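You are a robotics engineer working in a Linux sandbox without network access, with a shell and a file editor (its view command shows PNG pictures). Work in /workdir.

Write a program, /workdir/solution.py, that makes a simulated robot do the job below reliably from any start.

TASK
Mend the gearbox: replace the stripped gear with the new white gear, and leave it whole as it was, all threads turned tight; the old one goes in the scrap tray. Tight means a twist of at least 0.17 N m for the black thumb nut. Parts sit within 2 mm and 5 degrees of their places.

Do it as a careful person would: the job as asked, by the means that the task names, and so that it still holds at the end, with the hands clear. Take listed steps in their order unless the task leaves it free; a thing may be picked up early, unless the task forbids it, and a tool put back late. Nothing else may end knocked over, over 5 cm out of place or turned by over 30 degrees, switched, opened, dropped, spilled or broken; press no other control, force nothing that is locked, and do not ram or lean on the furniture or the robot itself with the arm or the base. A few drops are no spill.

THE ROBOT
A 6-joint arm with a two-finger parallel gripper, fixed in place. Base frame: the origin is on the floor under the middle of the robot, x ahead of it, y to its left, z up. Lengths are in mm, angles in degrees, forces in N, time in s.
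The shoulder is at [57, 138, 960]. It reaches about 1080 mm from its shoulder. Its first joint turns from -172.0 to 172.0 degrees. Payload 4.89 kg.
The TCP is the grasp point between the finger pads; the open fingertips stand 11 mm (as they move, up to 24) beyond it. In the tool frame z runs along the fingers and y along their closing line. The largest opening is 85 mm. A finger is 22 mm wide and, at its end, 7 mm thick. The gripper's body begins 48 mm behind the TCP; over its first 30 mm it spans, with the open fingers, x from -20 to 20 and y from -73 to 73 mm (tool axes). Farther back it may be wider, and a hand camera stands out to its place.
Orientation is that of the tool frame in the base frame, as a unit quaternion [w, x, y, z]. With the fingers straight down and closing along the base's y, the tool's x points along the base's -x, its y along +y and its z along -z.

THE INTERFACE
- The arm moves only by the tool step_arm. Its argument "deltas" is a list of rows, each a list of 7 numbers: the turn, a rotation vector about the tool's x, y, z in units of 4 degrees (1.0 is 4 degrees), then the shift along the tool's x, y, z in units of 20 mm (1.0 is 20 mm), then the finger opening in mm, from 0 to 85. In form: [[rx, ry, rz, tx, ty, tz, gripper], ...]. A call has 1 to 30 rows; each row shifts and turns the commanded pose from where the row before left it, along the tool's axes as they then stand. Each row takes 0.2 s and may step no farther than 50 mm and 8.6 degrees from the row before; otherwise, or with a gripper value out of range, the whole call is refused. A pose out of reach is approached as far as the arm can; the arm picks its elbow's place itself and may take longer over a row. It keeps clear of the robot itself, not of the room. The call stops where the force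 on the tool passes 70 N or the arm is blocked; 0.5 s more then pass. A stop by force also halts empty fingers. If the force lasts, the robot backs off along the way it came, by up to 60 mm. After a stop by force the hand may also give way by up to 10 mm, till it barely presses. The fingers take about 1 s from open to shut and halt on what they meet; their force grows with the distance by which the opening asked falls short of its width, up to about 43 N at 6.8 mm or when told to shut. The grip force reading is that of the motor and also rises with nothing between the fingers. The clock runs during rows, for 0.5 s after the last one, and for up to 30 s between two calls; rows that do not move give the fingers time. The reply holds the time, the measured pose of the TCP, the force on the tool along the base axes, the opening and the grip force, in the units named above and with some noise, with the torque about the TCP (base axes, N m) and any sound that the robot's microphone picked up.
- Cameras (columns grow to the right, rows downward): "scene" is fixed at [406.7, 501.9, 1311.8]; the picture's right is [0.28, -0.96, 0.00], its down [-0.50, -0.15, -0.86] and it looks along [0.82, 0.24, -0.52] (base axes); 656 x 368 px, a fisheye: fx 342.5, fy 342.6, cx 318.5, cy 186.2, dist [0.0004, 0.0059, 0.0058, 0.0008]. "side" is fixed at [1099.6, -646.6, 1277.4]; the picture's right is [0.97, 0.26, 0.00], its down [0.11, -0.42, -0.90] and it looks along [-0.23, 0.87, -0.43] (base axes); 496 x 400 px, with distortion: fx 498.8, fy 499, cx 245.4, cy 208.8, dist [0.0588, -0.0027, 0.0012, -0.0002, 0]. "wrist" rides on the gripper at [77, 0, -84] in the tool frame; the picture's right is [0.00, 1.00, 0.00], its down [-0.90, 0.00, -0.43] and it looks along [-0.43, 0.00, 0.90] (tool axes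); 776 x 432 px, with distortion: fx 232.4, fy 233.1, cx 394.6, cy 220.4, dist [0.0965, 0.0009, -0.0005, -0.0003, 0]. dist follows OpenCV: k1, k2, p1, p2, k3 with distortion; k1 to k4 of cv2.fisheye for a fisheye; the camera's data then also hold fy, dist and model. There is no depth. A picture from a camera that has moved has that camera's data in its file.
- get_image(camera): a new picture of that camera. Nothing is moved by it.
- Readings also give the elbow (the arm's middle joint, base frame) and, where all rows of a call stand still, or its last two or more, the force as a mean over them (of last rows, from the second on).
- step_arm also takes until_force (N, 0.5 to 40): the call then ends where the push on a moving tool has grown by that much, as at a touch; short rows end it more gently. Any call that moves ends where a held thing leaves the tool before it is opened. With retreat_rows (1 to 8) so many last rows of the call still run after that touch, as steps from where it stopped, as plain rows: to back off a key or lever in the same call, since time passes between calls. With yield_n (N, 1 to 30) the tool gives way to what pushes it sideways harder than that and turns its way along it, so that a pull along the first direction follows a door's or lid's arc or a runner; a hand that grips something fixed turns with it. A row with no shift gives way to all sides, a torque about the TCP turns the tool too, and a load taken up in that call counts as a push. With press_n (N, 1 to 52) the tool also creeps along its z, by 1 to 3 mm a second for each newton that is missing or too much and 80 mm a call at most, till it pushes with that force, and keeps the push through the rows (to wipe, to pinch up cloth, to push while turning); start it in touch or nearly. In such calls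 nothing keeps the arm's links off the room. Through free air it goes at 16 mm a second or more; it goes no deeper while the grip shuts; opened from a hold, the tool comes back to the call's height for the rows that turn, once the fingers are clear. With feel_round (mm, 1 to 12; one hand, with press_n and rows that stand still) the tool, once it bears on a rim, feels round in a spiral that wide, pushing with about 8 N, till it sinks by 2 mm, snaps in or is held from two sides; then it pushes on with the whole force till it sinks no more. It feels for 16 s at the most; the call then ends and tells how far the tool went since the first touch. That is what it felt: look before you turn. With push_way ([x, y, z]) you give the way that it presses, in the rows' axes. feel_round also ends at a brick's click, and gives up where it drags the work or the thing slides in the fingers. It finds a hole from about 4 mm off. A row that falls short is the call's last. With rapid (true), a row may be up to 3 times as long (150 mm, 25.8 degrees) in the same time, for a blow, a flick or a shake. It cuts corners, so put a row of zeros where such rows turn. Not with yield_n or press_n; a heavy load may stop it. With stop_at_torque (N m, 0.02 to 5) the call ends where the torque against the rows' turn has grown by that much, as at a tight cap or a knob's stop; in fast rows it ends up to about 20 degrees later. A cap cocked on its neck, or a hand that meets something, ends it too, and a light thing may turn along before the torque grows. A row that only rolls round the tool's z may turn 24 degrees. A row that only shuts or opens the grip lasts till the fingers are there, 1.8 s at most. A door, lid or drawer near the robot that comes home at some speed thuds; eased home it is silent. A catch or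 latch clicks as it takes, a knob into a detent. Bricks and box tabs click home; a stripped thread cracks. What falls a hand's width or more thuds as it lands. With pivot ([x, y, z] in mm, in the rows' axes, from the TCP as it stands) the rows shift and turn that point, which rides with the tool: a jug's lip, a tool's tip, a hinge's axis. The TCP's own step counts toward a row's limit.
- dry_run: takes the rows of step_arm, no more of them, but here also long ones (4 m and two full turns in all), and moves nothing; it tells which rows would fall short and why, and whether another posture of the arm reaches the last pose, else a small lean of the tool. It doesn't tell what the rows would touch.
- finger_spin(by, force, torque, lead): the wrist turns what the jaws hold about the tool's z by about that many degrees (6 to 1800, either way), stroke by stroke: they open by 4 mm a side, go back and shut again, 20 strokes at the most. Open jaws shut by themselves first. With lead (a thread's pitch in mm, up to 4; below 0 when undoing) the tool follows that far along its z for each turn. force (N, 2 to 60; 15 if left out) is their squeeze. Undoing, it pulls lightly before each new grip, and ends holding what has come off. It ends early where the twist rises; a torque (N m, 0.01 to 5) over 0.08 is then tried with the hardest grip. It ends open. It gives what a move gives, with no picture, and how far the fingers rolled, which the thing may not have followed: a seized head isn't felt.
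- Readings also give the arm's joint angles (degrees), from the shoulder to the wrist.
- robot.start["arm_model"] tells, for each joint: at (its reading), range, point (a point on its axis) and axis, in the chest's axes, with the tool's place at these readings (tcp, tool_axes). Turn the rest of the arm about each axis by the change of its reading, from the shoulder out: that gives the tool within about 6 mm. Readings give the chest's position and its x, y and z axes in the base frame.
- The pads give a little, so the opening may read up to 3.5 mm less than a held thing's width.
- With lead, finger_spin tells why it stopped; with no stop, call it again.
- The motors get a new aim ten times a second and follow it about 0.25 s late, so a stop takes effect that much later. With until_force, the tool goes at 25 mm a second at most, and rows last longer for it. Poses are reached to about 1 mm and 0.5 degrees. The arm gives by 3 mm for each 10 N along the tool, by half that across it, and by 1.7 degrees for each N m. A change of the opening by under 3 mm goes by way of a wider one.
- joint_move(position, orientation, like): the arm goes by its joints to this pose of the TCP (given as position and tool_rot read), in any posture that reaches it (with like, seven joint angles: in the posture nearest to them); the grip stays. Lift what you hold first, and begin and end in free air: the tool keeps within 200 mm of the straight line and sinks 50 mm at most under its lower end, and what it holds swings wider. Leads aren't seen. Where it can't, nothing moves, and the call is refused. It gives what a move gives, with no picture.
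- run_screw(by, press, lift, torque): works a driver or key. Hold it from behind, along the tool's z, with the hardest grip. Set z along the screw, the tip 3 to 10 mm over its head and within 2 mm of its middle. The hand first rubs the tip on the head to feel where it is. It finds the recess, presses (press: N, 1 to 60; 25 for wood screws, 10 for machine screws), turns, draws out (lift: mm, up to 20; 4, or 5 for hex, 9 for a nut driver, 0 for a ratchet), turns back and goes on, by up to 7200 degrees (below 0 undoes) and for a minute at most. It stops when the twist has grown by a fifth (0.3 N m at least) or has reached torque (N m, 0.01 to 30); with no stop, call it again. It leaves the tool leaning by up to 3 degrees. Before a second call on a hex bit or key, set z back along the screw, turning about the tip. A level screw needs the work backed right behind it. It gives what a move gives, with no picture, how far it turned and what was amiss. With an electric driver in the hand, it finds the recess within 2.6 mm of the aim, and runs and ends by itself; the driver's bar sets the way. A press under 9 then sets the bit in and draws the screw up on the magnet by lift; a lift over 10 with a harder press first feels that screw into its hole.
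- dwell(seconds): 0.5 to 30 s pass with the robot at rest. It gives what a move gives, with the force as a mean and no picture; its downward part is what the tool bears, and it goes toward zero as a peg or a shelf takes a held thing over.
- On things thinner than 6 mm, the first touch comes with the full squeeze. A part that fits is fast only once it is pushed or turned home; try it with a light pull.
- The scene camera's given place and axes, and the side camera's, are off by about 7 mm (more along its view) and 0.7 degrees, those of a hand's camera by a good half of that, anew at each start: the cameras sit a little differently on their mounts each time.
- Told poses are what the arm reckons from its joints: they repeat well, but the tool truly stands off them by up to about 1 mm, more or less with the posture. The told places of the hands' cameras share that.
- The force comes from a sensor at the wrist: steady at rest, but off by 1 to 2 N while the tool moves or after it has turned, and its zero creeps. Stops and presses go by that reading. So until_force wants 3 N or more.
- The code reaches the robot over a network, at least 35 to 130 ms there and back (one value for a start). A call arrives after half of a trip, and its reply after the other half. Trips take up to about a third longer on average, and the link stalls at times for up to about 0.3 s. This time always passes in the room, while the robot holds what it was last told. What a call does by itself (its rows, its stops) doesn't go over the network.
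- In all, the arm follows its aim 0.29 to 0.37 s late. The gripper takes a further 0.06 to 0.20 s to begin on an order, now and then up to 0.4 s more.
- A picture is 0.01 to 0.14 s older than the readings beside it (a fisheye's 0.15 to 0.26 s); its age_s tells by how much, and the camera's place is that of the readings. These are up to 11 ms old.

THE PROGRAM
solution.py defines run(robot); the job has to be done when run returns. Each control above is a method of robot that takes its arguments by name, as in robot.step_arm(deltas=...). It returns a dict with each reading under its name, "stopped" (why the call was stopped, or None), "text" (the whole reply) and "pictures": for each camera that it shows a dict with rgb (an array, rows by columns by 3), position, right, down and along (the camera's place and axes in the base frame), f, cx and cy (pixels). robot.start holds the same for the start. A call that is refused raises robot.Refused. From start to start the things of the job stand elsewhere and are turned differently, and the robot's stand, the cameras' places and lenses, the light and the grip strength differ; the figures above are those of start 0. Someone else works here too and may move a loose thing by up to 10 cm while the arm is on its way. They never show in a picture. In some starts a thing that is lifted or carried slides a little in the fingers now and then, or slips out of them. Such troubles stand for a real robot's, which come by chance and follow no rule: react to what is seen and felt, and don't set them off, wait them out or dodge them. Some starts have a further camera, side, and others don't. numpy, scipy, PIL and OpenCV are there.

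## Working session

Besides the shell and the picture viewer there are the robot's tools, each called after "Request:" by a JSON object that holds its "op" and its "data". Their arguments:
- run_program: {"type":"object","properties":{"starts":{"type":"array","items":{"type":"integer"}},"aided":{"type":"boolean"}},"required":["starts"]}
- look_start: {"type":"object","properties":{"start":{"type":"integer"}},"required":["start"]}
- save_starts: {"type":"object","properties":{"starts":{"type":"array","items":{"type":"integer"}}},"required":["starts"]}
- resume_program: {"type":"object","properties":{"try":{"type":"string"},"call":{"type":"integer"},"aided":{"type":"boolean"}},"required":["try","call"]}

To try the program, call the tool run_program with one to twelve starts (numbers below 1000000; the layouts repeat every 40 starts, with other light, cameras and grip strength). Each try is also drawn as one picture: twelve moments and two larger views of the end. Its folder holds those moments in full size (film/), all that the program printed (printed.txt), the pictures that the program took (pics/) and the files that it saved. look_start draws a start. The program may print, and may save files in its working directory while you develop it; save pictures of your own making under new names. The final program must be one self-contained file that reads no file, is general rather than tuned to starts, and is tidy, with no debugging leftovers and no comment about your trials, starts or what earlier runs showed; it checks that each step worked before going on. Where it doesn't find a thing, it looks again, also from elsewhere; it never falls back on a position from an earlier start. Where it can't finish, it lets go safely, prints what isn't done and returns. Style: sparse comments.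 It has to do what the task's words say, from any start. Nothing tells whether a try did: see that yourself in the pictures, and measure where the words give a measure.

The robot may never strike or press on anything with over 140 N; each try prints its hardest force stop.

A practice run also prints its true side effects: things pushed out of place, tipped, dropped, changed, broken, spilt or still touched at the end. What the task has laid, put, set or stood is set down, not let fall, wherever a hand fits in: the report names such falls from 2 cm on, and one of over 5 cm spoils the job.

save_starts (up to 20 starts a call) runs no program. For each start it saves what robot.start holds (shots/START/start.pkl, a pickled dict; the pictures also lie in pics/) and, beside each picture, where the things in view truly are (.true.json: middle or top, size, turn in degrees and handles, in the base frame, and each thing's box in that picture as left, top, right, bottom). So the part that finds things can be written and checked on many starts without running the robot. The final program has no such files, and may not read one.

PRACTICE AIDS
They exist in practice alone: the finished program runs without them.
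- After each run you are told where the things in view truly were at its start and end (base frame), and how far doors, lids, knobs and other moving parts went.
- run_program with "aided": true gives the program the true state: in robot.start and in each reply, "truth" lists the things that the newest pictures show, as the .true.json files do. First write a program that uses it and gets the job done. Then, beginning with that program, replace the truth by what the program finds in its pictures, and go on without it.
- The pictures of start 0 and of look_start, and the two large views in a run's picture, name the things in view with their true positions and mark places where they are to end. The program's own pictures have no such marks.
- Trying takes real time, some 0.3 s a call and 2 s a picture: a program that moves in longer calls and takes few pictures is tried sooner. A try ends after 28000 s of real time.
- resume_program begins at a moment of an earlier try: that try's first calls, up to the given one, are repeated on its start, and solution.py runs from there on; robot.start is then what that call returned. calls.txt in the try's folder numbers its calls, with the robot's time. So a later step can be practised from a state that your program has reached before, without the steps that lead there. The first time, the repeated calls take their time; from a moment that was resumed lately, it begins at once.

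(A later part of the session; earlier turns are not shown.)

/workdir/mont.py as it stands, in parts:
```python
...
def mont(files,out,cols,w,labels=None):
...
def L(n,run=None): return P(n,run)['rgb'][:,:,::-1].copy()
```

Request:
{"op": "run_program", "data": {"starts": [4,5,6,10,11,14,16,21], "aided": true}}

```text
start 4: the program ran to its end; ended at 43 s after 38 calls; force stops 0; side effects: none; picture: runs/014_start4/film.png
truly, at the start (base frame, mm): gearbox frame middle [670.0, 456.0, 788.0], turned -26.0 degrees; gearbox cover middle [670.0, 456.0, 824.0], turned -26.0 degrees; white gear middle [612.0, 330.0, 764.0], turned 83.0 degrees; blue gear middle [680.0, 451.0, 805.0], turned -26.0 degrees; green gear middle [711.0, 436.0, 809.0], turned -26.0 degrees; black thumb nut middle [594.0, 494.0, 826.0], turned -26.0 degrees; black thumb nut middle [747.0, 419.0, 826.0], turned -26.0 degrees; stripped gear middle [651.0, 468.0, 801.0], turned -26.0 degrees; tray scrap top [792.0, 280.0, 754.0], turned -39.0 degrees; spares tray middle [461.0, 600.0, 754.0], turned -55.0 degrees
truly, at the end (base frame, mm): gearbox frame middle [670.0, 456.0, 788.0], turned -26.0 degrees; gearbox cover middle [670.0, 456.0, 824.0], turned -26.0 degrees; white gear middle [612.0, 330.0, 764.0], turned 83.0 degrees; blue gear middle [680.0, 451.0, 805.0], turned -26.0 degrees; green gear middle [711.0, 436.0, 809.0], turned -26.0 degrees; black thumb nut middle [594.0, 494.0, 826.0], turned -26.0 degrees; black thumb nut middle [747.0, 419.0, 826.0], turned -26.0 degrees; stripped gear middle [651.0, 468.0, 801.0], turned -26.0 degrees; tray scrap top [792.0, 280.0, 754.0], turned -39.0 degrees; scrap tray middle [792.0, 280.0, 760.0], turned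 -39.0 degrees; wooden piece tray middle [882.0, 366.0, 757.0], turned -41.0 degrees; spare white queen middle [896.0, 337.0, 765.0], turned -45.0 degrees; white rook middle [848.0, 489.0, 770.0], turned -53.0 degrees; white knight middle [838.0, 500.0, 770.0], turned 49.0 degrees; spare black queen middle [919.0, 349.0, 765.0], turned -45.0 degrees; white bishop middle [827.0, 511.0, 771.0], turned -19.0 degrees
truly, parts that move: carton lid turns from 0 (shut) to 150 (open) degrees: -0 at the start, -0 to -0 on the way, -0 at the end

start 5: the program ran to its end; ended at 42 s after 38 calls; force stops 0; side effects: none; picture: runs/014_start5/film.png
truly, at the start (base frame, mm): gearbox frame middle [740.0, 361.0, 788.0], turned -66.0 degrees; gearbox cover middle [740.0, 361.0, 824.0], turned -66.0 degrees; white gear middle [760.0, 531.0, 764.0], turned -85.0 degrees; blue gear middle [744.0, 351.0, 805.0], turned -66.0 degrees; green gear middle [758.0, 319.0, 809.0], turned -66.0 degrees; black thumb nut middle [706.0, 439.0, 826.0], turned -66.0 degrees; black thumb nut middle [774.0, 283.0, 826.0], turned -66.0 degrees; stripped gear middle [732.0, 383.0, 801.0], turned -66.0 degrees; tray scrap top [920.0, 263.0, 754.0], turned -32.0 degrees
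truly, at the end (base frame, mm): gearbox frame middle [740.0, 361.0, 788.0], turned -66.0 degrees; gearbox cover middle [740.0, 361.0, 824.0], turned -66.0 degrees; white gear middle [760.0, 531.0, 764.0], turned -85.0 degrees; blue gear middle [744.0, 351.0, 805.0], turned -66.0 degrees; green gear middle [758.0, 319.0, 809.0], turned -66.0 degrees; black thumb nut middle [706.0, 439.0, 826.0], turned -66.0 degrees; black thumb nut middle [774.0, 283.0, 826.0], turned -66.0 degrees; stripped gear middle [732.0, 383.0, 801.0], turned -66.0 degrees; tray scrap top [920.0, 263.0, 754.0], turned -32.0 degrees; white rook middle [913.0, 566.0, 770.0], turned -16.0 degrees; white knight middle [924.0, 554.0, 770.0], turned 59.0 degrees; white bishop middle [935.0, 544.0, 771.0], turned -16.0 degrees; white pawn middle [924.0, 578.0, 768.0], turned -52.0 degrees; white queen middle [946.0, 534.0, 772.0], turned -33.0 degrees; white pawn middle [935.0, 566.0, 768.0], turned -46.0 degrees; white pawn middle [946.0, 556.0, 768.0], turned -19.0 degrees
truly, parts that move: carton lid turns from 0 (shut) to 150 (open) degrees: -0 at the start, -0 to -0 on the way, -0 at the end

start 6: the program ran to its end; ended at 42 s after 38 calls; force stops 0; side effects: none; picture: runs/014_start6/film.png
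truly, at the start (base frame, mm): gearbox frame middle [688.0, 399.0, 788.0], turned -101.0 degrees; gearbox cover middle [688.0, 399.0, 824.0], turned -101.0 degrees; white gear middle [548.0, 595.0, 768.0], turned 126.0 degrees; blue gear middle [686.0, 388.0, 805.0], turned -101.0 degrees; green gear middle [680.0, 354.0, 809.0], turned -101.0 degrees; black thumb nut middle [705.0, 483.0, 826.0], turned -101.0 degrees; black thumb nut middle [672.0, 316.0, 826.0], turned -101.0 degrees; stripped gear middle [695.0, 422.0, 801.0], turned -101.0 degrees; tray scrap top [806.0, 252.0, 754.0], turned 19.0 degrees
truly, at the end (base frame, mm): gearbox frame middle [688.0, 399.0, 788.0], turned -101.0 degrees; gearbox cover middle [688.0, 399.0, 824.0], turned -101.0 degrees; white gear middle [548.0, 595.0, 768.0], turned 126.0 degrees; blue gear middle [686.0, 388.0, 805.0], turned -101.0 degrees; green gear middle [680.0, 354.0, 809.0], turned -101.0 degrees; black thumb nut middle [705.0, 483.0, 826.0], turned -101.0 degrees; black thumb nut middle [672.0, 316.0, 826.0], turned -101.0 degrees; stripped gear middle [695.0, 422.0, 801.0], turned -101.0 degrees; tray scrap top [806.0, 252.0, 754.0], turned 19.0 degrees; spares tray middle [560.0, 567.0, 754.0], turned -61.0 degrees; white pawn middle [853.0, 578.0, 768.0], turned -52.0 degrees; carton lid middle [724.0, 830.0, 833.0], turned to -0.0 degrees (shut 0.0, open 150.0); white carton middle [720.0, 834.0, 791.0], turned -45.0 degrees; folding chessboard middle [895.0, 542.0, 755.0], turned -45.0 degrees; black pawn middle [908.0, 633.0, 768.0], turned -43.0 degrees; black pawn middle [919.0, 621.0, 768.0], turned -49.0 degrees
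truly, parts that move: carton lid turns from 0 (shut) to 150 (open) degrees: -0 at the start, -0 to -0 on the way, -0 at the end; far chessboard half turns from 180 (shut) to 0 (open) degrees: -0 at the start, -0 to -0 on the way, -0 at the end; clock lever turns from -4 (shut) to 4 (open) degrees: 3.5 at the start, 3.5 to 3.5 on the way, 3.5 at the end; clock start and pause key slides from 0 (shut) to 2 (open) mm: -0 at the start, -0 to -0 on the way, -0 at the end

start 10: the program ran to its end; ended at 42 s after 38 calls; force stops 0; side effects: none; picture: runs/014_start10/film.png
truly, at the start (base frame, mm): gearbox frame middle [717.0, 414.0, 788.0], turned -5.0 degrees; gearbox cover middle [717.0, 414.0, 824.0], turned -5.0 degrees; white gear middle [496.0, 557.0, 768.0], turned -93.0 degrees; blue gear middle [728.0, 413.0, 805.0], turned -5.0 degrees; green gear middle [762.0, 410.0, 809.0], turned -5.0 degrees; black thumb nut middle [632.0, 422.0, 826.0], turned -5.0 degrees; black thumb nut middle [801.0, 406.0, 826.0], turned -5.0 degrees; stripped gear middle [694.0, 418.0, 801.0], turned -5.0 degrees; tray scrap top [825.0, 213.0, 754.0], turned -47.0 degrees
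truly, at the end (base frame, mm): gearbox frame middle [717.0, 414.0, 788.0], turned -5.0 degrees; gearbox cover middle [717.0, 414.0, 824.0], turned -5.0 degrees; white gear middle [496.0, 557.0, 768.0], turned -93.0 degrees; blue gear middle [728.0, 413.0, 805.0], turned -5.0 degrees; green gear middle [762.0, 410.0, 809.0], turned -5.0 degrees; black thumb nut middle [632.0, 422.0, 826.0], turned -5.0 degrees; black thumb nut middle [801.0, 406.0, 826.0], turned -5.0 degrees; stripped gear middle [694.0, 418.0, 801.0], turned -5.0 degrees; tray scrap top [825.0, 213.0, 754.0], turned -47.0 degrees; spares tray middle [527.0, 586.0, 754.0], turned -41.0 degrees; white rook middle [843.0, 565.0, 770.0], turned -16.0 degrees; white knight middle [853.0, 554.0, 770.0], turned 59.0 degrees; white pawn middle [853.0, 577.0, 768.0], turned -52.0 degrees; white bishop middle [865.0, 544.0, 771.0], turned -16.0 degrees; white pawn middle [865.0, 566.0, 768.0], turned -46.0 degrees; white queen middle [875.0, 533.0, 772.0], turned -33.0 degrees
truly, parts that move: carton lid turns from 0 (shut) to 150 (open) degrees: -0 at the start, -0 to -0 on the way, -0 at the end; clock start and pause key slides from 0 (shut) to 2 (open) mm: -0 at the start, -0 to -0 on the way, -0 at the end

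start 11: the program ran to its end; ended at 41 s after 38 calls; force stops 0; side effects: none; picture: runs/014_start11/film.png
truly, at the start (base frame, mm): gearbox frame middle [749.0, 362.0, 788.0], turned -31.0 degrees; gearbox cover middle [749.0, 362.0, 824.0], turned -31.0 degrees; white gear middle [541.0, 498.0, 768.0], turned -158.0 degrees; blue gear middle [759.0, 356.0, 805.0], turned -31.0 degrees; green gear middle [788.0, 338.0, 809.0], turned -31.0 degrees; black thumb nut middle [676.0, 405.0, 826.0], turned -31.0 degrees; black thumb nut middle [822.0, 318.0, 826.0], turned -31.0 degrees; stripped gear middle [730.0, 375.0, 801.0], turned -31.0 degrees; tray scrap top [837.0, 164.0, 754.0], turned -51.0 degrees; scrap tray middle [837.0, 164.0, 760.0], turned -51.0 degrees
truly, at the end (base frame, mm): gearbox frame middle [749.0, 362.0, 788.0], turned -31.0 degrees; gearbox cover middle [749.0, 362.0, 824.0], turned -31.0 degrees; white gear middle [541.0, 498.0, 768.0], turned -158.0 degrees; blue gear middle [759.0, 356.0, 805.0], turned -31.0 degrees; green gear middle [788.0, 338.0, 809.0], turned -31.0 degrees; black thumb nut middle [676.0, 405.0, 826.0], turned -31.0 degrees; black thumb nut middle [822.0, 318.0, 826.0], turned -31.0 degrees; stripped gear middle [730.0, 375.0, 801.0], turned -31.0 degrees; tray scrap top [837.0, 164.0, 754.0], turned -51.0 degrees; spares tray middle [566.0, 518.0, 754.0], turned -41.0 degrees; white rook middle [843.0, 495.0, 770.0], turned -16.0 degrees; white knight middle [853.0, 484.0, 770.0], turned 59.0 degrees; white pawn middle [853.0, 507.0, 768.0], turned -52.0 degrees; white bishop middle [864.0, 474.0, 771.0], turned -16.0 degrees; white pawn middle [865.0, 496.0, 768.0], turned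 -46.0 degrees; white queen middle [875.0, 463.0, 772.0], turned -33.0 degrees
truly, parts that move: carton lid turns from 0 (shut) to 150 (open) degrees: -0 at the start, -0 to -0 on the way, -0 at the end

start 14: the program ran to its end; ended at 43 s after 38 calls; force stops 0; side effects: none; picture: runs/014_start14/film.png
truly, at the start (base frame, mm): gearbox frame middle [751.0, 504.0, 788.0], turned -39.0 degrees; gearbox cover middle [751.0, 504.0, 824.0], turned -39.0 degrees; white gear middle [612.0, 454.0, 764.0], turned 128.0 degrees; blue gear middle [759.0, 497.0, 805.0], turned -39.0 degrees; green gear middle [786.0, 476.0, 809.0], turned -39.0 degrees; black thumb nut middle [685.0, 558.0, 826.0], turned -39.0 degrees; black thumb nut middle [817.0, 451.0, 826.0], turned -39.0 degrees; stripped gear middle [734.0, 521.0, 801.0], turned -39.0 degrees; tray scrap top [822.0, 285.0, 754.0], turned -46.0 degrees
truly, at the end (base frame, mm): gearbox frame middle [751.0, 504.0, 788.0], turned -39.0 degrees; gearbox cover middle [751.0, 504.0, 824.0], turned -39.0 degrees; white gear middle [612.0, 454.0, 764.0], turned 128.0 degrees; blue gear middle [759.0, 497.0, 805.0], turned -39.0 degrees; green gear middle [786.0, 476.0, 809.0], turned -39.0 degrees; black thumb nut middle [685.0, 558.0, 826.0], turned -39.0 degrees; black thumb nut middle [817.0, 451.0, 826.0], turned -39.0 degrees; stripped gear middle [734.0, 521.0, 801.0], turned -39.0 degrees; tray scrap top [822.0, 285.0, 754.0], turned -46.0 degrees; scrap tray middle [822.0, 285.0, 760.0], turned -46.0 degrees; white knight middle [853.0, 625.0, 770.0], turned 59.0 degrees; white rook middle [843.0, 636.0, 770.0], turned -16.0 degrees; white bishop middle [865.0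, 615.0, 771.0], turned -16.0 degrees; white queen middle [875.0, 604.0, 772.0], turned -33.0 degrees; white king middle [886.0, 593.0, 773.0], turned -45.0 degrees; white bishop middle [897.0, 582.0, 771.0], turned -19.0 degrees
truly, parts that move: carton lid turns from 0 (shut) to 150 (open) degrees: -0 at the start, -0 to -0 on the way, -0 at the end; clock start and pause key slides from 0 (shut) to 2 (open) mm: -0 at the start, -0 to -0 on the way, -0 at the end

start 16: the program ran to its end; ended at 44 s after 38 calls; force stops 0; side effects: none; picture: runs/014_start16/film.png
truly, at the start (base frame, mm): gearbox frame middle [703.0, 479.0, 788.0], turned -44.0 degrees; gearbox cover middle [703.0, 479.0, 824.0], turned -44.0 degrees; white gear middle [817.0, 575.0, 764.0], turned 141.0 degrees; blue gear middle [711.0, 471.0, 805.0], turned -44.0 degrees; green gear middle [736.0, 447.0, 809.0], turned -44.0 degrees; black thumb nut middle [641.0, 537.0, 826.0], turned -44.0 degrees; black thumb nut middle [764.0, 420.0, 826.0], turned -44.0 degrees; stripped gear middle [687.0, 496.0, 801.0], turned -44.0 degrees; tray scrap top [904.0, 363.0, 754.0], turned -42.0 degrees
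truly, at the end (base frame, mm): gearbox frame middle [703.0, 479.0, 788.0], turned -44.0 degrees; gearbox cover middle [703.0, 479.0, 824.0], turned -44.0 degrees; white gear middle [817.0, 575.0, 764.0], turned 141.0 degrees; blue gear middle [711.0, 471.0, 805.0], turned -44.0 degrees; green gear middle [736.0, 447.0, 809.0], turned -44.0 degrees; black thumb nut middle [641.0, 537.0, 826.0], turned -44.0 degrees; black thumb nut middle [764.0, 420.0, 826.0], turned -44.0 degrees; stripped gear middle [687.0, 496.0, 801.0], turned -44.0 degrees; tray scrap top [904.0, 363.0, 754.0], turned -42.0 degrees; white king middle [921.0, 628.0, 773.0], turned -45.0 degrees; white queen middle [910.0, 640.0, 772.0], turned -33.0 degrees; white bishop middle [933.0, 617.0, 771.0], turned -19.0 degrees; white knight middle [944.0, 607.0, 770.0], turned 49.0 degrees; white bishop middle [900.0, 651.0, 771.0], turned -16.0 degrees; white rook middle [954.0, 596.0, 770.0], turned -53.0 degrees; white knight middle [889.0, 661.0, 770.0], turned 59.0 degrees
truly, parts that move: carton lid turns from 0 (shut) to 150 (open) degrees: -0 at the start, -0 to -0 on the way, -0 at the end; clock start and pause key slides from 0 (shut) to 2 (open) mm: -0 at the start, -0 to -0 on the way, -0 at the end

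start 21: the program ran to its end; ended at 45 s after 38 calls; force stops 0; side effects: none; picture: runs/014_start21/film.png
truly, at the start (base frame, mm): gearbox frame middle [694.0, 602.0, 788.0], turned -61.0 degrees; gearbox cover middle [694.0, 602.0, 824.0], turned -61.0 degrees; white gear middle [503.0, 806.0, 768.0], turned -179.0 degrees; blue gear middle [699.0, 592.0, 805.0], turned -61.0 degrees; green gear middle [716.0, 562.0, 809.0], turned -61.0 degrees; black thumb nut middle [652.0, 676.0, 826.0], turned -61.0 degrees; black thumb nut middle [735.0, 528.0, 826.0], turned -61.0 degrees; stripped gear middle [684.0, 623.0, 801.0], turned -61.0 degrees; tray scrap top [798.0, 400.0, 754.0], turned -73.0 degrees
truly, at the end (base frame, mm): gearbox frame middle [694.0, 602.0, 788.0], turned -61.0 degrees; gearbox cover middle [694.0, 602.0, 824.0], turned -61.0 degrees; white gear middle [503.0, 806.0, 768.0], turned -179.0 degrees; blue gear middle [699.0, 592.0, 805.0], turned -61.0 degrees; green gear middle [716.0, 562.0, 809.0], turned -61.0 degrees; black thumb nut middle [652.0, 676.0, 826.0], turned -61.0 degrees; black thumb nut middle [735.0, 528.0, 826.0], turned -61.0 degrees; stripped gear middle [684.0, 623.0, 801.0], turned -61.0 degrees; tray scrap top [798.0, 400.0, 754.0], turned -73.0 degrees; spares tray middle [498.0, 763.0, 754.0], turned -59.0 degrees; carton lid middle [689.0, 1006.0, 833.0], turned to -0.0 degrees (shut 0.0, open 150.0); white rook middle [808.0, 742.0, 770.0], turned -16.0 degrees; white pawn middle [818.0, 754.0, 768.0], turned -52.0 degrees; white knight middle [818.0, 731.0, 770.0], turned 59.0 degrees; white carton middle [684.0, 1010.0, 791.0], turned -45.0 degrees; white pawn middle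 [830.0, 743.0, 768.0], turned -46.0 degrees
truly, parts that move: clock start and pause key slides from 0 (shut) to 2 (open) mm: -0 at the start, -0 to -0 on the way, -0 at the end; clock plus one minute key slides from 0 (shut) to 2 (open) mm: -0 at the start, -0 to -0 on the way, -0 at the end; clock lever turns from -4 (shut) to 4 (open) degrees: 3.5 at the start, 3.5 to 3.5 on the way, 3.5 at the end; carton lid turns from 0 (shut) to 150 (open) degrees: -0 at the start, -0 to -0 on the way, -0 at the end
```

```bash
cd /workdir && ls && cat solution.py && ls runs runs/014_start4 && cat src/cam0.py src/lib1.py mont.py tr.py
```

```text
mont.py
pics
runs
shots
solution.py
src
st.py
start0
tr.py
v
import numpy as np, cv2, pickle
from scipy.spatial.transform import Rotation as Rot
FLIP = np.diag([-1.0, 1.0, -1.0])
def quat_R(q):
    return Rot.from_quat([q[1], q[2], q[3], q[0]]).as_matrix()
def down(yaw, pitch=0.0):
    return Rot.from_euler('z', yaw, degrees=True).as_matrix() @ FLIP @ Rot.from_euler('y', pitch, degrees=True).as_matrix()
def tr(r,*names):
    for t in r.get('truth',[]):
        if any(n in t['name'] for n in names): print('      ',t['name'],t.get('centre'),t['yaw'],t.get('tilt'),t.get('foot_top_z'))
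STD=('mean force','time_s','position','tool_rot','contact_force','ft_torque','opening','grasp_force','joint angles','elbow','chest position','chest axes',"joints allow a turn about the tool's z of")
class Arm:
    def __init__(s, robot):
        s.r = robot; s.last = robot.start; s.grip = 85.0
        s.cp, s.cR = s.p, s.R
    @property
    def p(s): return np.array(s.last['position'], float)
    @property
    def R(s): return quat_R(s.last['tool_rot'])
    @property
    def F(s): return np.array(s.last.get('mean force', s.last['contact_force']))
    def sync(s, g=1.0):
        s.cp = s.cp + g * (s.p - s.cp)
        s.cR = s.cR @ Rot.from_rotvec(g * Rot.from_matrix(s.cR.T @ s.R).as_rotvec()).as_matrix()
    def rows(s, p=None, R=None, step=40, turn=8, roll=None):
        rv = Rot.from_matrix(s.cR.T @ R).as_rotvec() if R is not None else np.radians([0, 0, roll or 0])
        d = np.zeros(3) if p is None else np.asarray(p, float) - s.cp
        n = max(1, int(np.ceil(max(np.linalg.norm(d) / step, np.degrees(np.linalg.norm(rv)) / turn))))
        out = []
        d = np.round(d, 1)
        for e in np.diff(np.round(np.outer(np.arange(n + 1) / n, d), 1), axis=0):
            out.append([float(v) for v in (*(np.degrees(rv) / n / 4), *(s.cR.T @ e / 20), s.grip)])
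            s.cR = s.cR @ Rot.from_rotvec(rv / n).as_matrix()
        s.cp = s.cp + d
        return out
    def still(s, n): return [[0, 0, 0, 0, 0, 0, s.grip]] * n
    def step(s, rows, **kw):
        for i in range(0, len(rows), 30):
            s.last = s.r.step_arm(deltas=rows[i:i + 30], **kw)
            if s.last['stopped'] or 'out of reach' in s.last['text']:
                s.sync(); break
        if 'press_n' in kw or 'yield_n' in kw: s.sync()
        return s.last
    def move(s, p=None, R=None, step=40, turn=8, roll=None, rest=0, free=False, **kw):
        s.step(s.rows(p, R, step, turn, roll) + s.still(rest), **kw)
        if free: s.sync(0.4)
    def jaws(s, w, n=1, **kw):
        s.grip = float(w)
        return s.step(s.still(n), **kw)
    def show(s, tag=''):
        l = s.last
        e = Rot.from_matrix(s.R @ FLIP).as_euler('ZYX', degrees=True)
        print(tag, 't', l['time_s'], l['position'], 'e',np.round(s.p-s.cp,1), '%.1f %.1f %.1f'%tuple(e), 'F', list(map(float,s.F)), 'Tz', l['ft_torque'][2], 'o', l['opening'], l['grasp_force'], [x for x in l['text'].split('\n') if x.split(':')[0] not in STD] or '')
    def pic(s, name, *names):
        r = s.r.get_image(camera='wrist'); r['reading']=s.last
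        pickle.dump(r, open(name + '.pkl', 'wb')); tr(r,*names)
        return r
def at(p,z): return np.array([p[0],p[1],z],float)
def run(robot):
    a = Arm(robot); T={}
    def see(r):
        for t in r['truth']: T[t['name']]=t
    def head(h):
        q1=a.last['joint angles'][0]; q6=np.clip((q1-h+180)%360-180,-168,168)
        return q6-a.last['joint angles'][6]
    def clip(p,r=895):
        d=np.array(p[:2])-[60,0]; k=min(1,r/np.linalg.norm(d)); return at(d*k+[60,0],p[2])
    def go(p,h):
        a.step(a.rows(p,step=45)); a.move(roll=head(h),turn=23.9,rest=1,free=True)
    see(robot.start)
    for k,az in enumerate((52,36,20)):
        e=np.array([np.cos(np.radians(az)),np.sin(np.radians(az))])
        a.move(at([60,0]+790*e,1045),down(az),step=45,rest=1,free=True); see(a.pic('s%d'%k))
    c=np.array(T['gearbox frame']['centre']); yaw=T['gearbox frame']['yaw']
    u = np.array([np.cos(np.radians(yaw)), np.sin(np.radians(yaw)), 0]); n=np.array([-u[1],u[0],0])
    go(clip(at(c,930),885),yaw+90); see(a.pic('c0'))
    for k,(h,o) in enumerate(((90,20*n),(180,-30*u),(270,-20*n),(0,30*u))):
        go(clip(at(c+o,865)),yaw+h); see(a.pic('c%d'%(k+1)))
    a.grip=36; go(at(c-85*u,872),yaw); a.pic('nA'); go(at(c+85*u,872),yaw); a.pic('nB')
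    a.grip=14; go(clip(at(T['tray scrap']['top'],880)),yaw); see(a.pic('tray'))
    w=T['white gear']['centre']; a.grip=85
    go(clip(at(c,900)),36)
    go(clip(at(w,900)),36); see(a.pic('w0'))
    a.grip=30; w=T['white gear']['centre']; go(clip(at(np.array(w)+[35,-35,0],875)),-45); a.pic('w1')
runs:
002_start1
004_start0
005_start0
006_start0
007_start1
007_start2
008_start0
009_start0
010_start0
011_start0
012_start0
013_start0
014_start10
014_start11
014_start14
014_start16
014_start21
014_start4
014_start5
014_start6

runs/014_start4:
c0.pkl
c1.pkl
c2.pkl
c3.pkl
c4.pkl
calls.txt
film
film.png
nA.pkl
nB.pkl
pics
printed.txt
s0.pkl
s1.pkl
s2.pkl
solution.py
tray.pkl
w0.pkl
w1.pkl
import numpy as np, cv2
class View:
    def __init__(s,p,dr=None,dt=None):
        s.rgb=p['rgb']; s.c=np.array(p['position'],float)
        R=np.array([p['right'],p['down'],p['along']],float).T
        U,_,V=np.linalg.svd(R); s.R=U@V
        if dr is not None:
            s.c=s.c+s.R@dt; s.R=s.R@cv2.Rodrigues(np.array(dr,float))[0]
        s.f=np.array([p['f'],p.get('fy',p['f'])]); s.pp=np.array([p['cx'],p['cy']]); s.k=np.array(p['dist'])
    def proj(s,X):
        q=(np.asarray(X,float)-s.c)@s.R
        z=np.maximum(q[...,2],1e-3); x=q[...,0]/z; y=q[...,1]/z
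        r2=x*x+y*y; k=s.k; g=1+r2*(k[0]+r2*(k[1]+r2*k[4]))
        return np.stack([x*g+2*k[2]*x*y+k[3]*(r2+2*x*x), y*g+k[2]*(r2+2*y*y)+2*k[3]*x*y],-1)*s.f+s.pp
    def ray(s,uv):
        K=np.array([[s.f[0],0,s.pp[0]],[0,s.f[1],s.pp[1]],[0,0,1]])
        q=cv2.undistortPointsIter(np.array(uv,float).reshape(-1,1,2),K,s.k,None,None,(3,50,1e-9)).reshape(-1,2)
        return np.c_[q,np.ones(len(q))]@s.R.T
    def plane(s,o,ex,ey,xs,ys):
        X=np.array(o)+xs[None,:,None]*np.array(ex)+ys[:,None,None]*np.array(ey)
        m=s.proj(X).astype(np.float32)
        return cv2.remap(s.rgb,m[...,0],m[...,1],cv2.INTER_CUBIC)
def grid(im,xs,ys,step=10):
    im=np.ascontiguousarray(im[:,:,::-1])
    for x in np.arange(np.ceil(min(xs)/step)*step,max(xs),step):
        j=int(np.argmin(abs(xs-x))); im[::6,j]=(0,255,255); cv2.putText(im,'%d'%x,(j+2,10),0,0.35,(0,255,255))
    for y in np.arange(np.ceil(min(ys)/step)*step,max(ys),step):
        j=int(np.argmin(abs(ys-y))); im[j,::6]=(0,255,255); cv2.putText(im,'%d'%y,(2,j-2),0,0.35,(0,255,255))
    return im
import numpy as np, cv2, pickle
from scipy.spatial.transform import Rotation as Rot
FLIP = np.diag([-1.0, 1.0, -1.0])
def quat_R(q):
    return Rot.from_quat([q[1], q[2], q[3], q[0]]).as_matrix()
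def down(yaw, pitch=0.0):
    return Rot.from_euler('z', yaw, degrees=True).as_matrix() @ FLIP @ Rot.from_euler('y', pitch, degrees=True).as_matrix()
def tr(r,*names):
    for t in r.get('truth',[]):
        if any(n in t['name'] for n in names): print('      ',t['name'],t.get('centre'),t['yaw'],t.get('tilt'),t.get('foot_top_z'))
STD=('mean force','time_s','position','tool_rot','contact_force','ft_torque','opening','grasp_force','joint angles','elbow','chest position','chest axes',"joints allow a turn about the tool's z of")
class Arm:
    def __init__(s, robot):
        s.r = robot; s.last = robot.start; s.grip = 85.0
        s.cp, s.cR = s.p, s.R
    @property
    def p(s): return np.array(s.last['position'], float)
    @property
    def R(s): return quat_R(s.last['tool_rot'])
    @property
    def F(s): return np.array(s.last.get('mean force', s.last['contact_force']))
    def sync(s, g=1.0):
        s.cp = s.cp + g * (s.p - s.cp)
        s.cR = s.cR @ Rot.from_rotvec(g * Rot.from_matrix(s.cR.T @ s.R).as_rotvec()).as_matrix()
    def rows(s, p=None, R=None, step=40, turn=8, roll=None):
        rv = Rot.from_matrix(s.cR.T @ R).as_rotvec() if R is not None else np.radians([0, 0, roll or 0])
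        d = np.zeros(3) if p is None else np.asarray(p, float) - s.cp
        n = max(1, int(np.ceil(max(np.linalg.norm(d) / step, np.degrees(np.linalg.norm(rv)) / turn))))
        out = []
        d = np.round(d, 1)
        for e in np.diff(np.round(np.outer(np.arange(n + 1) / n, d), 1), axis=0):
            out.append([float(v) for v in (*(np.degrees(rv) / n / 4), *(s.cR.T @ e / 20), s.grip)])
            s.cR = s.cR @ Rot.from_rotvec(rv / n).as_matrix()
        s.cp = s.cp + d
        return out
    def still(s, n): return [[0, 0, 0, 0, 0, 0, s.grip]] * n
    def step(s, rows, **kw):
        for i in range(0, len(rows), 30):
            s.last = s.r.step_arm(deltas=rows[i:i + 30], **kw)
            if s.last['stopped'] or 'out of reach' in s.last['text']:
                s.sync(); break
        if 'press_n' in kw or 'yield_n' in kw: s.sync()
        return s.last
    def move(s, p=None, R=None, step=40, turn=8, roll=None, rest=0, free=False, **kw):
        s.step(s.rows(p, R, step, turn, roll) + s.still(rest), **kw)
        if free: s.sync(0.4)
    def jaws(s, w, n=1, **kw):
        s.grip = float(w)
        return s.step(s.still(n), **kw)
    def show(s, tag=''):
        l = s.last
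        e = Rot.from_matrix(s.R @ FLIP).as_euler('ZYX', degrees=True)
        print(tag, 't', l['time_s'], l['position'], 'e',np.round(s.p-s.cp,1), '%.1f %.1f %.1f'%tuple(e), 'F', list(map(float,s.F)), 'Tz', l['ft_torque'][2], 'o', l['opening'], l['grasp_force'], [x for x in l['text'].split('\n') if x.split(':')[0] not in STD] or '')
    def pic(s, name, *names):
        r = s.r.get_image(camera='wrist'); r['reading']=s.last
        pickle.dump(r, open(name + '.pkl', 'wb')); tr(r,*names)
        return r
def at(p,z): return np.array([p[0],p[1],z],float)
import cv2,numpy as np,sys
def mont(files,out,cols,w,labels=None):
    ims=[]
    for k,f in enumerate(files):
        im=cv2.imread(f) if isinstance(f,str) else f
        im=cv2.resize(im,(w,int(im.shape[0]*w/im.shape[1])),interpolation=cv2.INTER_AREA if w<im.shape[1] else cv2.INTER_CUBIC)
        if labels: cv2.putText(im,str(labels[k]),(3,16),0,0.55,(0,0,255),2)
        ims.append(im)
    h=max(i.shape[0] for i in ims)
    rows=(len(ims)+cols-1)//cols
    M=np.zeros((rows*h,cols*w,3),np.uint8)
    for k,i in enumerate(ims):
        M[k//cols*h:k//cols*h+i.shape[0],k%cols*w:k%cols*w+w]=i
    cv2.imwrite(out,M)
if __name__=='__main__':
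    mont([f'shots/{i}/pics/000_scene.png' for i in range(12)],'v/a.png',3,620,list(range(12)))
    mont([f'shots/{i}/pics/000_wrist.png' for i in range(12)],'v/b.png',3,620,list(range(12)))
import pickle,glob
def lastrun(): return sorted(glob.glob('runs/*'))[-1]
def P(n,run=None):
    r=pickle.load(open(f'{run or lastrun()}/{n}.pkl','rb')); return list(r['pictures'].values())[0]
def L(n,run=None): return P(n,run)['rgb'][:,:,::-1].copy()
import json,glob,pickle,numpy as np
def things(i):
    out={}
    for f in sorted(glob.glob(f'shots/{i}/pics/*.true.json')):
        for t in json.load(open(f))['things']:
            c=t.get('centre',t.get('top'))
            out[(t['name'],tuple(c))]=t
    return list(out.values())
if __name__=='__main__':
  for i in range(40):
    s=pickle.load(open(f'shots/{i}/start.pkl','rb'))
    print(i,s['position'],s['joint angles'],s['chest position'],list(s['pictures']),[p['rgb'].shape[:2] for p in s['pictures'].values()], s['pictures']['wrist']['f'])
    if i<8:
      for t in sorted(things(i),key=lambda t:t['name']):
        print('    ',t['name'],t.get('centre',t.get('top')),t['size'],t['yaw'],t.get('foot_top_z'))
```

```bash
cd /workdir && python -c "
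from mont import *
r='runs/014_start6'
n=['s0','s1','s2','c0','c1','c2','c3','c4','nA','nB','tray','w0']
mont([L(k,r) for k in n],'v/a.png',3,660,n)
import pickle
for t in pickle.load(open(r+'/c0.pkl','rb'))['truth']: print(t)
"; tail -5 runs/014_start6/calls.txt; ls -la --time-style=full-iso runs/014_start6 | head -30
```

```text
{'name': 'gearbox frame', 'centre': [688.0, 399.0, 788.0], 'size': [216.0, 80.0, 76.0], 'yaw': -101.0, 'tilt': 0, 'foot_top_z': [750.0, 826.0]}
{'name': 'gearbox cover', 'centre': [688.0, 399.0, 824.0], 'size': [192.0, 26.0, 14.0], 'yaw': -101.0, 'tilt': 0, 'foot_top_z': [817.0, 831.0]}
{'name': 'white gear', 'centre': [548.0, 595.0, 768.0], 'size': [51.0, 51.0, 29.0], 'yaw': 126.0, 'tilt': 0, 'foot_top_z': [754.0, 783.0]}
{'name': 'blue gear', 'centre': [686.0, 388.0, 805.0], 'size': [51.0, 51.0, 21.0], 'yaw': -101.0, 'tilt': 0, 'foot_top_z': [795.0, 816.0]}
{'name': 'green gear', 'centre': [680.0, 354.0, 809.0], 'size': [51.0, 51.0, 13.0], 'yaw': -101.0, 'tilt': 0, 'foot_top_z': [803.0, 816.0]}
{'name': 'black thumb nut', 'centre': [705.0, 483.0, 826.0], 'size': [24.0, 24.0, 13.0], 'yaw': -101.0, 'tilt': 0, 'foot_top_z': [820.0, 833.0]}
{'name': 'black thumb nut', 'centre': [672.0, 316.0, 826.0], 'size': [24.0, 24.0, 13.0], 'yaw': -101.0, 'tilt': 0, 'foot_top_z': [820.0, 833.0]}
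{'name': 'stripped gear', 'centre': [695.0, 422.0, 801.0], 'size': [51.0, 47.0, 29.0], 'yaw': -101.0, 'tilt': 0, 'foot_top_z': [787.0, 816.0]}
{'name': 'tray scrap', 'top': [806.0, 252.0, 754.0], 'size': [104.0, 104.0], 'yaw': 19.0}
{'name': 'scrap tray', 'centre': [806.0, 252.0, 760.0], 'size': [110.0, 110.0, 20.0], 'yaw': 19.0, 'tilt': 0, 'foot_top_z': [750.0, 770.0]}
{'name': 'spares tray', 'centre': [560.0, 567.0, 754.0], 'size': [150.0, 170.0, 8.0], 'yaw': -61.0, 'tilt': 0, 'foot_top_z': [750.0, 758.0]}
{'name': 'white rook', 'centre': [843.0, 566.0, 770.0], 'size': [12.0, 12.0, 18.0], 'yaw': -16.0, 'tilt': 0, 'foot_top_z': [761.0, 779.0]}
{'name': 'white knight', 'centre': [853.0, 554.0, 770.0], 'size': [12.0, 12.0, 19.0], 'yaw': 59.0, 'tilt': 0, 'foot_top_z': [761.0, 780.0]}
{'name': 'white pawn', 'centre': [853.0, 578.0, 768.0], 'size': [12.0, 12.0, 15.0], 'yaw': -52.0, 'tilt': 0, 'foot_top_z': [761.0, 776.0]}
{'name': 'white pawn', 'centre': [865.0, 566.0, 768.0], 'size': [12.0, 12.0, 15.0], 'yaw': -46.0, 'tilt': 0, 'foot_top_z': [761.0, 776.0]}
{'name': 'white pawn', 'centre': [876.0, 556.0, 768.0], 'size': [12.0, 12.0, 15.0], 'yaw': -19.0, 'tilt': 0, 'foot_top_z': [761.0, 776.0]}
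34 38.7 s step_arm
35 38.8 s get_image
36 40.6 s step_arm
37 42.4 s step_arm
38 42.4 s get_image
total 14148
drwxr-xr-x  4 agent agent    4096 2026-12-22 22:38:23.784434642 +0000 .
drwxr-xr-x 22 agent agent    4096 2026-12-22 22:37:56.320433638 +0000 ..
-rw-r--r--  1 agent agent 1011490 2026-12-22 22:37:24.482030657 +0000 c0.pkl
-rw-r--r--  1 agent agent 1011489 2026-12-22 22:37:27.671349837 +0000 c1.pkl
-rw-r--r--  1 agent agent 1011498 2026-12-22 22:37:33.162411180 +0000 c2.pkl
-rw-r--r--  1 agent agent 1011670 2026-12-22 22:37:37.940432967 +0000 c3.pkl
-rw-r--r--  1 agent agent 1011693 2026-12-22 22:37:45.872718302 +0000 c4.pkl
-rw-r--r--  1 agent agent     720 1970-01-01 00:00:00.000000000 +0000 calls.txt
drwxr-xr-x  2 agent agent    4096 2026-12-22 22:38:23.776434642 +0000 film
-rw-r--r--  1 agent agent 1287932 1970-01-01 00:00:00.000000000 +0000 film.png
-rw-r--r--  1 agent agent 1011599 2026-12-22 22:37:49.801596998 +0000 nA.pkl
-rw-r--r--  1 agent agent 1011686 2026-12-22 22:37:54.569461704 +0000 nB.pkl
drwxr-xr-x  2 agent agent    4096 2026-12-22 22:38:13.000809485 +0000 pics
-rw-r--r--  1 agent agent       0 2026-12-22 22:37:06.762475243 +0000 printed.txt
-rw-r--r--  1 agent agent 1011790 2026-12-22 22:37:13.004432055 +0000 s0.pkl
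-rw-r--r--  1 agent agent 1011504 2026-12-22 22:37:16.563086329 +0000 s1.pkl
-rw-r--r--  1 agent agent 1011537 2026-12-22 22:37:20.062851971 +0000 s2.pkl
-rw-r--r--  1 agent agent    4598 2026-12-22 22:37:06.422078424 +0000 solution.py
-rw-r--r--  1 agent agent 1011789 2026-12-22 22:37:58.370261727 +0000 tray.pkl
-rw-r--r--  1 agent agent 1011940 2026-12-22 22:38:06.741983708 +0000 w0.pkl
-rw-r--r--  1 agent agent 1011734 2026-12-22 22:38:13.019251174 +0000 w1.pkl
```

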